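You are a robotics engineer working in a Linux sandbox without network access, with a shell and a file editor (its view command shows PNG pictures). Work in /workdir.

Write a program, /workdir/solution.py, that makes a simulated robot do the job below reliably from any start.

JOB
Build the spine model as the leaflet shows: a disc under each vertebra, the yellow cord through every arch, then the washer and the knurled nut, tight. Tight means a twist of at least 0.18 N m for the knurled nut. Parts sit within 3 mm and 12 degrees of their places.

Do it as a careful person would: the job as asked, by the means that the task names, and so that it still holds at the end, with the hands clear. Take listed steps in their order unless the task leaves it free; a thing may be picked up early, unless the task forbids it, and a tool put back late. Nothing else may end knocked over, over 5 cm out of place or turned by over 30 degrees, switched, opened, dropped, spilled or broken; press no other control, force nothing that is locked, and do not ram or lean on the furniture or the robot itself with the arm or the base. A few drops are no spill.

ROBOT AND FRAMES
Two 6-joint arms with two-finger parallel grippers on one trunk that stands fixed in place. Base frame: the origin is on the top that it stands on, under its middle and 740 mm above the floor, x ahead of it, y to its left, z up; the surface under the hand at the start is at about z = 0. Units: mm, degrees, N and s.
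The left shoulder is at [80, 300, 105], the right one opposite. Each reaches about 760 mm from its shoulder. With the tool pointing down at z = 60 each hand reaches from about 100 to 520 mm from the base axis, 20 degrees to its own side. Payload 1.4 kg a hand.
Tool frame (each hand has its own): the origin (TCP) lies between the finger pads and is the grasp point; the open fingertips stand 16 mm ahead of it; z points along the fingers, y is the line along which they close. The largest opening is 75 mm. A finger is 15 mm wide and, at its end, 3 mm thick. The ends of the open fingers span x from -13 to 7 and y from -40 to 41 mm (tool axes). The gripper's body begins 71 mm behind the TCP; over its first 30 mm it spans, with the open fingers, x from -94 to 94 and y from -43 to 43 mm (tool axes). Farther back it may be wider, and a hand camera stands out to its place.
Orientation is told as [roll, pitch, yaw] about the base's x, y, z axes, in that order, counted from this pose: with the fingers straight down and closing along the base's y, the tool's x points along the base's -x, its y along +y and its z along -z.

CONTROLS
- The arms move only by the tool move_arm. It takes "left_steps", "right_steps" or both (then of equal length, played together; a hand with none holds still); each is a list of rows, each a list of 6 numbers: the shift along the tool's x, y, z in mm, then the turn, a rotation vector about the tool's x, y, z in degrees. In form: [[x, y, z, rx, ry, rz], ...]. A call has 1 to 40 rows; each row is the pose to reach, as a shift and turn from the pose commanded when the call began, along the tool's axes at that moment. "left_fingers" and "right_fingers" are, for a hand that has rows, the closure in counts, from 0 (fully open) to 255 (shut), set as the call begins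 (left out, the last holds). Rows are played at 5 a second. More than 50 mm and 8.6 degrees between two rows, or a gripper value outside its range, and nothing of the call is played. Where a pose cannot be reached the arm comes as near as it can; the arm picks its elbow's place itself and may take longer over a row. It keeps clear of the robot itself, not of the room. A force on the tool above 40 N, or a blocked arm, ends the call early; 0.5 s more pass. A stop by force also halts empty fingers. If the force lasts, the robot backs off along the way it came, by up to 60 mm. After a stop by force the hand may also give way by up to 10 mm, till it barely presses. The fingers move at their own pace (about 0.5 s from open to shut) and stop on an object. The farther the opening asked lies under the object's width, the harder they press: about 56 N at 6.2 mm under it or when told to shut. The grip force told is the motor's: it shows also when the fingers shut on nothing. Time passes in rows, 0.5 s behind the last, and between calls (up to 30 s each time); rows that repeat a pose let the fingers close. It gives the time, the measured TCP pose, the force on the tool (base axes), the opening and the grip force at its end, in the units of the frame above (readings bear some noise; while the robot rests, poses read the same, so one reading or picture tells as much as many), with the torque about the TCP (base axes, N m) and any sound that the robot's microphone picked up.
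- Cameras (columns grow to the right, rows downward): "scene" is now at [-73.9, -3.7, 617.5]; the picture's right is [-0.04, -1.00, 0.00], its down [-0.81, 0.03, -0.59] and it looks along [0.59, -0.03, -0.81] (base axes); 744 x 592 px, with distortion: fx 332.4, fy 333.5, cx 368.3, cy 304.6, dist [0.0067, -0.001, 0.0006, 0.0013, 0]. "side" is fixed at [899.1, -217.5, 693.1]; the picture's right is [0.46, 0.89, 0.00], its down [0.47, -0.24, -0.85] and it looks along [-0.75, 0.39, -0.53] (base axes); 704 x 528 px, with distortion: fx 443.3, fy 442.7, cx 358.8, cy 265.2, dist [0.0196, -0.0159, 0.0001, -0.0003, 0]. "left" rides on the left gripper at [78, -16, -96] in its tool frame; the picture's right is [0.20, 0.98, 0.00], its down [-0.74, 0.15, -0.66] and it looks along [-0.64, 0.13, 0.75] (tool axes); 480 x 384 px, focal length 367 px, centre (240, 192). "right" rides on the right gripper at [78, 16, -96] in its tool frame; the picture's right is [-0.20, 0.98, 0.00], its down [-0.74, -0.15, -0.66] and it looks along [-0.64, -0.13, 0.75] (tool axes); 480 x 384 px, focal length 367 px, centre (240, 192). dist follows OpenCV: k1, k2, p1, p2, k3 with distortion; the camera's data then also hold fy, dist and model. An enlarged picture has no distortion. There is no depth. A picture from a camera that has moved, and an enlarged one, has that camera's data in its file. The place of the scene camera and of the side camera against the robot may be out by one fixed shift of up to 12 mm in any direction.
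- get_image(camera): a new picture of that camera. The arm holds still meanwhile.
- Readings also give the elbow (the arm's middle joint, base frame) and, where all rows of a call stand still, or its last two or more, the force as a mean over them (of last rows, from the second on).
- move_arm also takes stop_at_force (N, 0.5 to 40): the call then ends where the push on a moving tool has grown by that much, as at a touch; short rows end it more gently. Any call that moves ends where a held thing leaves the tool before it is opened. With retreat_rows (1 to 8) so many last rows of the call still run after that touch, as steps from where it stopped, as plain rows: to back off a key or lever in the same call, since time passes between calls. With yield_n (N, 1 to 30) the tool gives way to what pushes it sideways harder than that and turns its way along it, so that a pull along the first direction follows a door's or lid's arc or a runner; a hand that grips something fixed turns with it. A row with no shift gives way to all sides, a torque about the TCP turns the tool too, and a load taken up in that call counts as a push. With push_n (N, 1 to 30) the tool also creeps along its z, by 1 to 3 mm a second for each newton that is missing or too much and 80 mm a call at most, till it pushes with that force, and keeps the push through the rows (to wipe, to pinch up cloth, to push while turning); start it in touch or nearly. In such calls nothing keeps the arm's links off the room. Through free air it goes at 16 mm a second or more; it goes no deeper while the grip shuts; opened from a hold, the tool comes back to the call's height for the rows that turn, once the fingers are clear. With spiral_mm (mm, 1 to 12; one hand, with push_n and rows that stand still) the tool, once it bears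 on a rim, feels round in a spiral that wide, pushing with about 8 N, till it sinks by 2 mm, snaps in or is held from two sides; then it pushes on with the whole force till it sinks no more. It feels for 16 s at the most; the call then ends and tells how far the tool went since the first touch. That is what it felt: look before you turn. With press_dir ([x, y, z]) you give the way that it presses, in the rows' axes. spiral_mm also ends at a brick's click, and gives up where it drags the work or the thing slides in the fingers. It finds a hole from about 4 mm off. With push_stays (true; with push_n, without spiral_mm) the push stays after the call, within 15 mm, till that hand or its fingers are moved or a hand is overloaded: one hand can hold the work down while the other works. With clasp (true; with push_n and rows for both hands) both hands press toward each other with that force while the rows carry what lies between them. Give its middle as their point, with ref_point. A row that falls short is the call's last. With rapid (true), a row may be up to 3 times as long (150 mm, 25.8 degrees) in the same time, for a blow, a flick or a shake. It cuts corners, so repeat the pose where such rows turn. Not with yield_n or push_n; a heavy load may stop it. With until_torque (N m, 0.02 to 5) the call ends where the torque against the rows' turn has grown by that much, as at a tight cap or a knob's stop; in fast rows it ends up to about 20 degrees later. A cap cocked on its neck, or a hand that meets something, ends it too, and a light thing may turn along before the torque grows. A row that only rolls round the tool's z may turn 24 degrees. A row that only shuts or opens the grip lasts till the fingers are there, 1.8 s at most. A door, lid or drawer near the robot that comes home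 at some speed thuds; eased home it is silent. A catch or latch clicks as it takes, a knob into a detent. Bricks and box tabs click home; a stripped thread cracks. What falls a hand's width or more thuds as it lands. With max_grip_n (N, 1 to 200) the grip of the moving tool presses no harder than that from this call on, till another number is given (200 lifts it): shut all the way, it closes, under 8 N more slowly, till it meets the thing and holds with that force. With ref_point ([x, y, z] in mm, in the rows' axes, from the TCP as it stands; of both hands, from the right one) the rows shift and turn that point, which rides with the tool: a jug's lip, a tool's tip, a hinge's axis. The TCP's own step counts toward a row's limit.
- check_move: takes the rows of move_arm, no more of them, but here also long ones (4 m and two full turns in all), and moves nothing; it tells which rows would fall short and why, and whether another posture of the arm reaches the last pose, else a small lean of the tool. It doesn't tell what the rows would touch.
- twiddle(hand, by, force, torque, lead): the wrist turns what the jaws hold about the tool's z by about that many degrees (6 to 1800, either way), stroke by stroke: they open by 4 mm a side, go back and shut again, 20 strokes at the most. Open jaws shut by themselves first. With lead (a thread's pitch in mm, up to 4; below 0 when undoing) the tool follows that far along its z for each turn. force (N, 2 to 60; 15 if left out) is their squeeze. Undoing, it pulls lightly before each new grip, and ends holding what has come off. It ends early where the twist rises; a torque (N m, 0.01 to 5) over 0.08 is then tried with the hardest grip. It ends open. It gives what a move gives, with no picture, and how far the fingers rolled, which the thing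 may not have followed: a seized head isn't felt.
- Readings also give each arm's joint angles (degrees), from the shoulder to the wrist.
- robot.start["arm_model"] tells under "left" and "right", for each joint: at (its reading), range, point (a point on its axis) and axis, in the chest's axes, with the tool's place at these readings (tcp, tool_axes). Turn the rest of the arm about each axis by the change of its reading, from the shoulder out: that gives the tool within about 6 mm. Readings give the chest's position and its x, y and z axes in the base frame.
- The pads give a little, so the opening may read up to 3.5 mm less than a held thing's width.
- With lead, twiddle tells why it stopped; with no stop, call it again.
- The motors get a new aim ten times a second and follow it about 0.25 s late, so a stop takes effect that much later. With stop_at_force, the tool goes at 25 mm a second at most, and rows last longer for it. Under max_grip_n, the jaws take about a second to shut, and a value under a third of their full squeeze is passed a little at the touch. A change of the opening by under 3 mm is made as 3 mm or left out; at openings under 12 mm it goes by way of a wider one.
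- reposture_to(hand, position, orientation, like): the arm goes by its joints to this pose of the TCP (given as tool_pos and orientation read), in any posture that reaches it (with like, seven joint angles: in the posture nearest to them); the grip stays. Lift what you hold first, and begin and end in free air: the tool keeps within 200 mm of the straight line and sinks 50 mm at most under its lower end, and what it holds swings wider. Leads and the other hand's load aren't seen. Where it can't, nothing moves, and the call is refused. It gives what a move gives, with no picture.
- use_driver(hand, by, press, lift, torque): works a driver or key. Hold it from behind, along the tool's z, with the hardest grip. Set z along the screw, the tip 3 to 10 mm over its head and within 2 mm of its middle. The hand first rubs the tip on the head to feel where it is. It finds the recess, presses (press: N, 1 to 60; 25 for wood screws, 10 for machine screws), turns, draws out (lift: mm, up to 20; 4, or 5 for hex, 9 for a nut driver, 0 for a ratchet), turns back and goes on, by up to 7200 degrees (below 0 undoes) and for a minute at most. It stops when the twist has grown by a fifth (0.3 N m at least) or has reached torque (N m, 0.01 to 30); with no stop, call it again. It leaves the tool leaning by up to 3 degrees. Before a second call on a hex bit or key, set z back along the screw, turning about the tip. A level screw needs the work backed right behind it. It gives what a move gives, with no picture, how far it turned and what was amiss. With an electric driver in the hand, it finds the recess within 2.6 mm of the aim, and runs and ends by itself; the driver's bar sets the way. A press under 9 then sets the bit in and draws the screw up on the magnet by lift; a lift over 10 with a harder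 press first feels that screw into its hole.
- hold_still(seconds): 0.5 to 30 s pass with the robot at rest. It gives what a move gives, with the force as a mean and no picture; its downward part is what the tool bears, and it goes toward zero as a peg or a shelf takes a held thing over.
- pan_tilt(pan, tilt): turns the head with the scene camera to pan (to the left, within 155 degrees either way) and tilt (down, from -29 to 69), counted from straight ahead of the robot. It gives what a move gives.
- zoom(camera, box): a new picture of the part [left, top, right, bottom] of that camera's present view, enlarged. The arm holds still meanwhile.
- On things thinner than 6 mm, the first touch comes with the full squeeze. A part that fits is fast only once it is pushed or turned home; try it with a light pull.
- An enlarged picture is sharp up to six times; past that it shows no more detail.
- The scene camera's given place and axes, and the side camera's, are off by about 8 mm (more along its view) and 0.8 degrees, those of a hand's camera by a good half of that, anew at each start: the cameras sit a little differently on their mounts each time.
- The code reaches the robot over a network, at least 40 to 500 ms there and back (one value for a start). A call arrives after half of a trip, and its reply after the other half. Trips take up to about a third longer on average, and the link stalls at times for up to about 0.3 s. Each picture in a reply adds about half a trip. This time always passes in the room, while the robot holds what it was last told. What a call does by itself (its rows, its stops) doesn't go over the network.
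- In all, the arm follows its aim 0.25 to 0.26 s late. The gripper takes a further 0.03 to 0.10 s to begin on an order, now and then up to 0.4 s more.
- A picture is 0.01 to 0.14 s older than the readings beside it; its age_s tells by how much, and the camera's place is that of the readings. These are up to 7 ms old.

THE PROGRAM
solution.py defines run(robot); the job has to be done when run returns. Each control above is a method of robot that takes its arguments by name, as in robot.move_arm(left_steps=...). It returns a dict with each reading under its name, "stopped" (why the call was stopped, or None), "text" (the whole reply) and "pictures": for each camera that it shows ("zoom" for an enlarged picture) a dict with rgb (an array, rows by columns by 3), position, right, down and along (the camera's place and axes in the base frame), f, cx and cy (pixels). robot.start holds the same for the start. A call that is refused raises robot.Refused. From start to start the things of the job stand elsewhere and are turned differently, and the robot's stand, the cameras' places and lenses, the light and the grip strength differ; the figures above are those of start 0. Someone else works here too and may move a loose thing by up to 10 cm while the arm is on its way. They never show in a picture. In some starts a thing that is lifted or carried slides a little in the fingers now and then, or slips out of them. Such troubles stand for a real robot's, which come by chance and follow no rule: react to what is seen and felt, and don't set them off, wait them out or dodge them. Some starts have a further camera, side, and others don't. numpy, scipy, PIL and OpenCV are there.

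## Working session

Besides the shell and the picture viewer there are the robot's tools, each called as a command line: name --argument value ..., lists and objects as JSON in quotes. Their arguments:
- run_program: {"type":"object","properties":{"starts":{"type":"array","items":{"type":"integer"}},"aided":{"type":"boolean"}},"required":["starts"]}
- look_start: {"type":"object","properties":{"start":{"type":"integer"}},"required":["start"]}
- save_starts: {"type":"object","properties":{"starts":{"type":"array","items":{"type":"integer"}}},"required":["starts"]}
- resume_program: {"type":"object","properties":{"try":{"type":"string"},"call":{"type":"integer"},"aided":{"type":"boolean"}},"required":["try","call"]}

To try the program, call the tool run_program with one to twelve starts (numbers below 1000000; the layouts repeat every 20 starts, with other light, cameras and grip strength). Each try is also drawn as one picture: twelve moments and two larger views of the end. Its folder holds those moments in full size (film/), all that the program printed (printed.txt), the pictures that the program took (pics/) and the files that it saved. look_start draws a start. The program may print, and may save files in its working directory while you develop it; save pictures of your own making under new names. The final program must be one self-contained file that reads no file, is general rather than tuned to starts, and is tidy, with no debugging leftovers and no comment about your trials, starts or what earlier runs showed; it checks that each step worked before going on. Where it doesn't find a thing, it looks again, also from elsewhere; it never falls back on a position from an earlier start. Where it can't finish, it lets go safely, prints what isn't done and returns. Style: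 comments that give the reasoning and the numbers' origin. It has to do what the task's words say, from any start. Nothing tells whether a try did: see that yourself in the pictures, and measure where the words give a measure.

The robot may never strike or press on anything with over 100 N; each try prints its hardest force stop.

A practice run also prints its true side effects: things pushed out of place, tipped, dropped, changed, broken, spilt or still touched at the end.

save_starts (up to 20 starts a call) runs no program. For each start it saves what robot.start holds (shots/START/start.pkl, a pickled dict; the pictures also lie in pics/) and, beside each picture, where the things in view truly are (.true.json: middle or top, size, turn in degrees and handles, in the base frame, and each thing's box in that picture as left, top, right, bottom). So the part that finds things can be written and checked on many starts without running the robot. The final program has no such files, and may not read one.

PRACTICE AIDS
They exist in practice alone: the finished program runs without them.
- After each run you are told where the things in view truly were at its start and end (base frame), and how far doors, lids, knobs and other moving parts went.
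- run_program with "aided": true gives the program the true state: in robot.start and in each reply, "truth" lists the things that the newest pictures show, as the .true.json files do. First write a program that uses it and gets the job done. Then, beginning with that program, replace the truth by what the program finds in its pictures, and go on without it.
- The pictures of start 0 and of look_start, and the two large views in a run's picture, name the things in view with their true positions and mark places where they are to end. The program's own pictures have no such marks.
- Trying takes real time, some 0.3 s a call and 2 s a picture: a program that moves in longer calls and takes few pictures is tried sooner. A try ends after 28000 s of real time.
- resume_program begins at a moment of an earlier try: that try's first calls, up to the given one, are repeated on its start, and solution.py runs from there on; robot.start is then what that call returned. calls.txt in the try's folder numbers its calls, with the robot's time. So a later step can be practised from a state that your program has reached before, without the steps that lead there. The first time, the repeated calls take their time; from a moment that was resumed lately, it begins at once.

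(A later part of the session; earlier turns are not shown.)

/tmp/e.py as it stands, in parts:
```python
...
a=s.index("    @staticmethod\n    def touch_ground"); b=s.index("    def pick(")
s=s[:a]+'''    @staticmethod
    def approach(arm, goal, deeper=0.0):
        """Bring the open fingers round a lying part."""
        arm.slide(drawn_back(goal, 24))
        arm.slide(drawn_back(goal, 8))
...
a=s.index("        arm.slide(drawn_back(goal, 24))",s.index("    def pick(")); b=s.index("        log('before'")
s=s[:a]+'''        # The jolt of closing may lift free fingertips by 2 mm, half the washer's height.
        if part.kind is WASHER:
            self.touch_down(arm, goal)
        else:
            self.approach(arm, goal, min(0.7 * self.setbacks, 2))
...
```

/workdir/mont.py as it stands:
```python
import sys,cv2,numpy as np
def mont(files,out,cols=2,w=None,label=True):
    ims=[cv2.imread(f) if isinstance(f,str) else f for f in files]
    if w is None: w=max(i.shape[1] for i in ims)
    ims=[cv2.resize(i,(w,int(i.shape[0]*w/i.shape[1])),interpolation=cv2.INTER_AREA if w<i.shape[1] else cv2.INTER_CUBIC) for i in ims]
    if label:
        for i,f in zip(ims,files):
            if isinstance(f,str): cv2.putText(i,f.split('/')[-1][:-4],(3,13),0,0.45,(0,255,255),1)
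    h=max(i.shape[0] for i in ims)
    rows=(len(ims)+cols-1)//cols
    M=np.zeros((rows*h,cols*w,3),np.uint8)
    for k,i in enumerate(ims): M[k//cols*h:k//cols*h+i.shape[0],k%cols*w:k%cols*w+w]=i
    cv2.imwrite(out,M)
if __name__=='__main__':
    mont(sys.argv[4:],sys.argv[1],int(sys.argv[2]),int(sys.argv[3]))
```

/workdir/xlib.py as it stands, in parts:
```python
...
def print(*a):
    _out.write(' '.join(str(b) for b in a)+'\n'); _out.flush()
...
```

```bash
cd /workdir && md5sum solution.py final_047.py && ls runs/047_start170 runs/047_start170/film; cat runs/047_start171/printed.txt; cat > /tmp/m.py <<'E'
import numpy as np
# start: (stand x,y,yaw), vertebrae (x,y,z,yaw), round parts (x,y,z), nut yaw
D={
161:((349,-19,-84),[(362,-17,91,-84),(363,-20,122,-89),(363,-18,153,-87),(363,-18,184,-85),(363,-18,215,-87)],[(336,-20),(336,-20),(336,-19),(336,-20),(337,-20),(337,-19),(337,-20)]),
162:((315,14,-88),[(329,12,91,-91),(330,17,122,-83),(330,15,153,-88),(330,14,184,-88),(330,13,215,-90)],[(303,13),(303,13),(303,13),(303,14),(303,13),(302,14),(303,13)]),
163:((294,7,-83),[(308,8,91,-84),(308,9,122,-84),(309,8,153,-84),(308,8,184,-84),(309,7,215,-85)],[(282,5),(283,5),(282,5),(283,6),(283,5),(282,5),(282,6)]),
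165:((279,4,-91),[(293,6,91,-85),(293,4,122,-90),(293,5,153,-87),(293,4,184,-89),(293,3,215,-91)],[(267,5),(267,3),(266,4),(267,4),(267,3),(266,3),(267,4)]),
170:((331,-18,-94),[(345,-21,91,-100),(345,-19,122,-95),(345,-19,153,-95),(345,-19,184,-95),(346,-18,215,-94)],[(318,-16),(318,-17),(318,-17),(320,-16),(320,-16),(319,-16),(319,-17)]),
171:((283,-9,-87),[(298,-10,91,-91),(298,-9,122,-90),(298,-7,153,-85),(299,-8,184,-88),(298,-8,215,-87)],[(271,-10),(272,-9),(272,-9),(272,-9),(272,-10),(271,-9),(271,-9)]),
172:((331,39,-92),[(345,39,91,-92),(345,40,122,-91),(345,39,153,-92),(346,38,184,-94),(346,40,215,-91)],[(320,40),(319,39),(319,40),(319,39),(319,40),(319,40),(319,39)]),
174:((316,12,-90),[(331,10,91,-93),(331,12,122,-91),(331,11,153,-90),(331,11,184,-90),(330,11,215,-91)],[(303,12),(304,11),(304,11),(303,11),(304,12),(303,12),(304,12)]),
176:((353,-27,-95),[(367,-27,91,-95),(367,-28,122,-97),(367,-27,153,-95),(368,-28,184,-96),(367,-29,215,-95)],[(341,-26),(341,-25),(340,-25),(340,-26),(341,-26),(341,-26),(341,-26)]),
177:((307,43,-87),[(321,43,91,-87),(321,43,122,-89),(321,43,153,-90),(321,43,184,-89),(321,43,215,-89)],[(295,42),(294,43),(294,43),(294,42),(294,43),(294,42),(295,43)]),
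179:((316,-36,-87),[(330,-35,91,-87),(329,-36,122,-88),(330,-35,153,-88),(330,-34,184,-85),(329,-36,215,-88)],[(304,-37),(303,-36),(304,-37),(303,-36),(303,-37),(303,-37),(304,-37)]),
180:((291,78,-89),[(305,78,91,-92),(305,76,122,-94),(305,78,153,-91),(305,78,184,-91),(305,77,215,-91)],[(279,79),(278,78),(278,78),(279,78),(278,79),(278,78),(279,78)]),
}
for n,(s,V,R) in D.items():
    u=np.array([np.cos(np.radians(s[2]+90)),np.sin(np.radians(s[2]+90))]); rod=np.array(s[:2])-12.3*u; v=rod+26.5*u
    print(n,'vertebrae max off %.1f mm, %d deg'%(max(np.linalg.norm(np.array(p[:2])-v) for p in V),max(abs(p[3]-s[2]) for p in V)),'round parts max off %.1f'%max(np.linalg.norm(np.array(p)-rod) for p in R))
E
python3 /tmp/m.py
```

```text
c3b0c0c71ca5e90b22988d8cbc7692e3  solution.py
c3b0c0c71ca5e90b22988d8cbc7692e3  final_047.py
runs/047_start170:
calls.txt
film
film.png
pics
printed.txt
solution.py

runs/047_start170/film:
00_0s.png
01_54s.png
02_94s.png
03_123s.png
04_182s.png
05_256s.png
06_360s.png
07_492s.png
08_677s.png
09_794s.png
10_932s.png
11_1057s.png
Setback: the left arm stopped: stopped in row 9 (left hand): the held thing left the tool; the commanded pose is now the measured one.
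Done: all parts are on the rod, and the nut took a twist of 0.34 N m.
161 vertebrae max off 2.5 mm, 5 deg round parts max off 1.5
162 vertebrae max off 2.6 mm, 5 deg round parts max off 0.8
163 vertebrae max off 2.0 mm, 2 deg round parts max off 1.3
165 vertebrae max off 2.3 mm, 6 deg round parts max off 1.4
170 vertebrae max off 2.0 mm, 6 deg round parts max off 1.7
171 vertebrae max off 1.9 mm, 4 deg round parts max off 1.4
172 vertebrae max off 1.7 mm, 2 deg round parts max off 1.4
174 vertebrae max off 2.2 mm, 3 deg round parts max off 1.2
176 vertebrae max off 1.2 mm, 2 deg round parts max off 1.2
177 vertebrae max off 0.8 mm, 3 deg round parts max off 1.0
179 vertebrae max off 1.4 mm, 2 deg round parts max off 1.0
180 vertebrae max off 2.3 mm, 5 deg round parts max off 1.4
```

View /workdir/runs/047_start171/film.png

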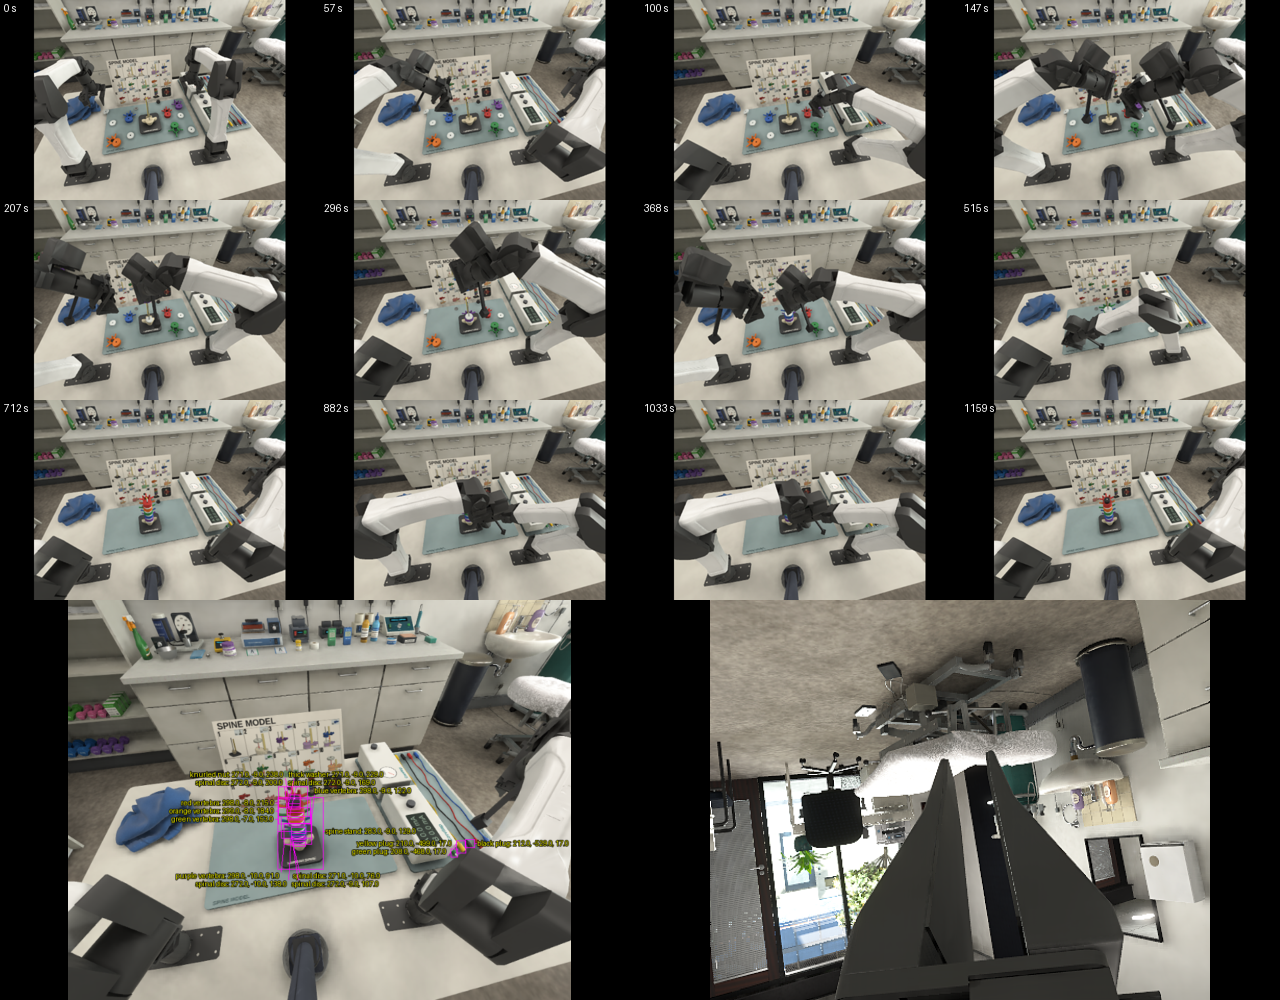

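```bash
cd /workdir && cat > /tmp/v.py <<'E'
import sys,glob,cv2,json; sys.path.insert(0,'/workdir')
import numpy as np
from mont import mont
ims=[]
for n in (161,162,163,165,170,171,172,174,176,177,179,180):
    f=sorted(glob.glob(f'/workdir/runs/047_start{n}/pics/*.png'),key=lambda s:int(s.split('/')[-1].split('_')[0]))
    z=[x for x in f if 'zoom' in x] or f
    im=cv2.imread(z[-2]); d=json.load(open(z[-2][:-4]+'.json'))
    im=np.ascontiguousarray(im[::-1,::-1]) if d.get('down',[0,0,-1])[2]>0 else im
    cv2.putText(im,str(n),(5,30),0,1,(255,0,255),2); ims.append(im); print(n,z[-2])
mont(ims,'/tmp/a.png',4,340)
E
python3 /tmp/v.py; tail -n 30 runs/047_start162/calls.txt | cut -c1-260
```

```text
161 /workdir/runs/047_start161/pics/625_zoom.png
162 /workdir/runs/047_start162/pics/638_zoom.png
163 /workdir/runs/047_start163/pics/618_zoom.png
165 /workdir/runs/047_start165/pics/641_zoom.png
170 /workdir/runs/047_start170/pics/636_zoom.png
171 /workdir/runs/047_start171/pics/663_zoom.png
172 /workdir/runs/047_start172/pics/655_zoom.png
174 /workdir/runs/047_start174/pics/632_zoom.png
176 /workdir/runs/047_start176/pics/649_zoom.png
177 /workdir/runs/047_start177/pics/631_zoom.png
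179 /workdir/runs/047_start179/pics/649_zoom.png
180 /workdir/runs/047_start180/pics/692_zoom.png
561 1163.3 s hold_still
562 1164.7 s hold_still
563 1166.1 s move_arm
564 1167.4 s hold_still
565 1168.6 s hold_still
566 1169.8 s hold_still
567 1171.1 s hold_still
568 1172.5 s move_arm
569 1173.8 s hold_still
570 1175.0 s hold_still
571 1176.3 s hold_still
572 1177.6 s hold_still
573 1179.0 s move_arm
574 1180.3 s hold_still
575 1181.5 s hold_still
576 1182.8 s hold_still
577 1184.1 s hold_still
578 1185.8 s move_arm
579 1188.6 s move_arm
580 1188.8 s zoom
581 1192.4 s move_arm
582 1192.7 s zoom
583 1196.2 s move_arm
584 1196.5 s zoom
585 1198.0 s move_arm
586 1201.3 s move_arm
587 1203.2 s move_arm
588 1205.8 s move_arm
589 1210.4 s move_arm
590 1215.2 s move_arm
```

View /tmp/a.png

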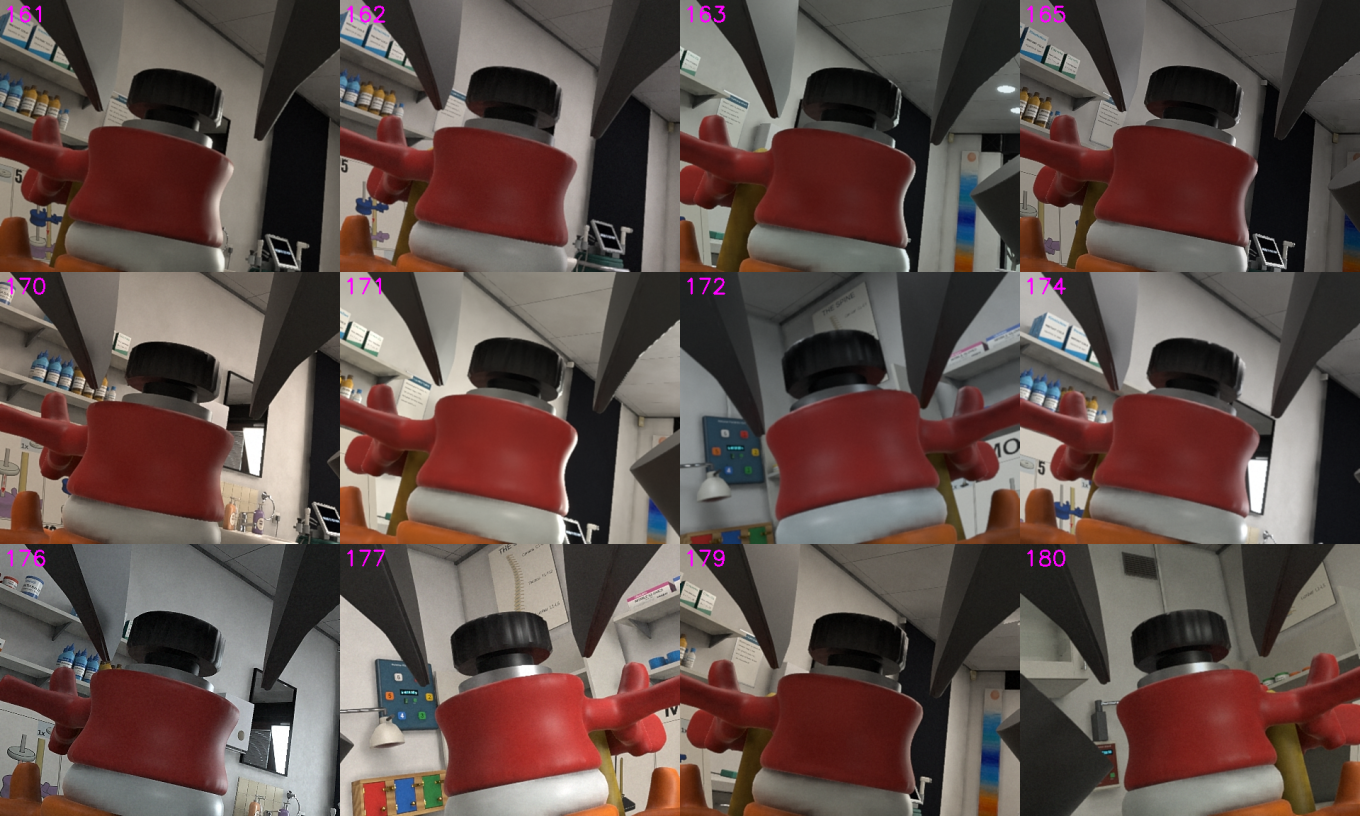

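```bash
cd /workdir && cmp solution.py runs/047_start180/solution.py && echo same; grep -n -i -E "trial|earlier run|start [0-9]|starts|debug|truth|TODO|open\(|imread|imwrite|pickle|np\.load" solution.py; grep -n "^import\|^from\|print(" solution.py; sed -n 1,30p solution.py
```

```text
same
376:        self.starts, self.ends, self.radii = (np.array([rod[k] for rod in rods], float) for k in range(3))
378:        corners += [end + s * r for *ends, r in zip(self.starts, self.ends, self.radii)
392:            along = self.ends - self.starts
393:            apart = p[:, None] - self.starts
402:        out = [[*spot, r] for start, end, r in zip(self.starts, self.ends, self.radii)
874:    ends = [patch.circles(apply(pose, end.reshape(-1, 3)), shape.radii) for end in (shape.starts, shape.ends)]
11:from contextlib import suppress
12:from functools import cached_property
14:import cv2
15:import numpy as np
16:from scipy import ndimage
17:from scipy.optimize import least_squares
18:from scipy.spatial import cKDTree
19:from scipy.spatial.distance import cdist
20:from scipy.spatial.transform import Rotation
2153:                print(f'Setback: {trouble}.')
2191:                print(f'Not done: the {arm.name} hand is not back at rest, as {trouble}.')
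2199:        print(f'Done: all parts are on the rod, and the nut took a twist of {job.twist:.2f} N m.')
2202:        print(f'Not done: {trouble}. Still to go on: {", ".join(missing) or "nothing"}; the nut is not tight.')
"""Build the spine model: discs and vertebrae onto the rod, then washer and nut.

1. The scene camera finds mat, stand and parts by matching their outlines.
2. The hands' cameras look at the same things from many postures, which calibrates the soft arms.
3. Each part is looked at again, picked up, lined up with the rod as both hands' cameras see it,
   lowered, and then looked for on its seat. A vertebra's arch is turned to pass over the cord.
4. One hand holds the stand down while the other turns the nut until it feels tight.

Units are mm, degrees, N and N m; poses are 4 x 4 matrices in the base frame.
"""
from contextlib import suppress
from functools import cached_property

import cv2
import numpy as np
from scipy import ndimage
from scipy.optimize import least_squares
from scipy.spatial import cKDTree
from scipy.spatial.distance import cdist
from scipy.spatial.transform import Rotation

UP = np.array([0.0, 0.0, 1.0])


class Trouble(Exception):
    """A step did not work out; the caller may look again and retry."""


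# ---------------------------------------------------------------- geometry
```

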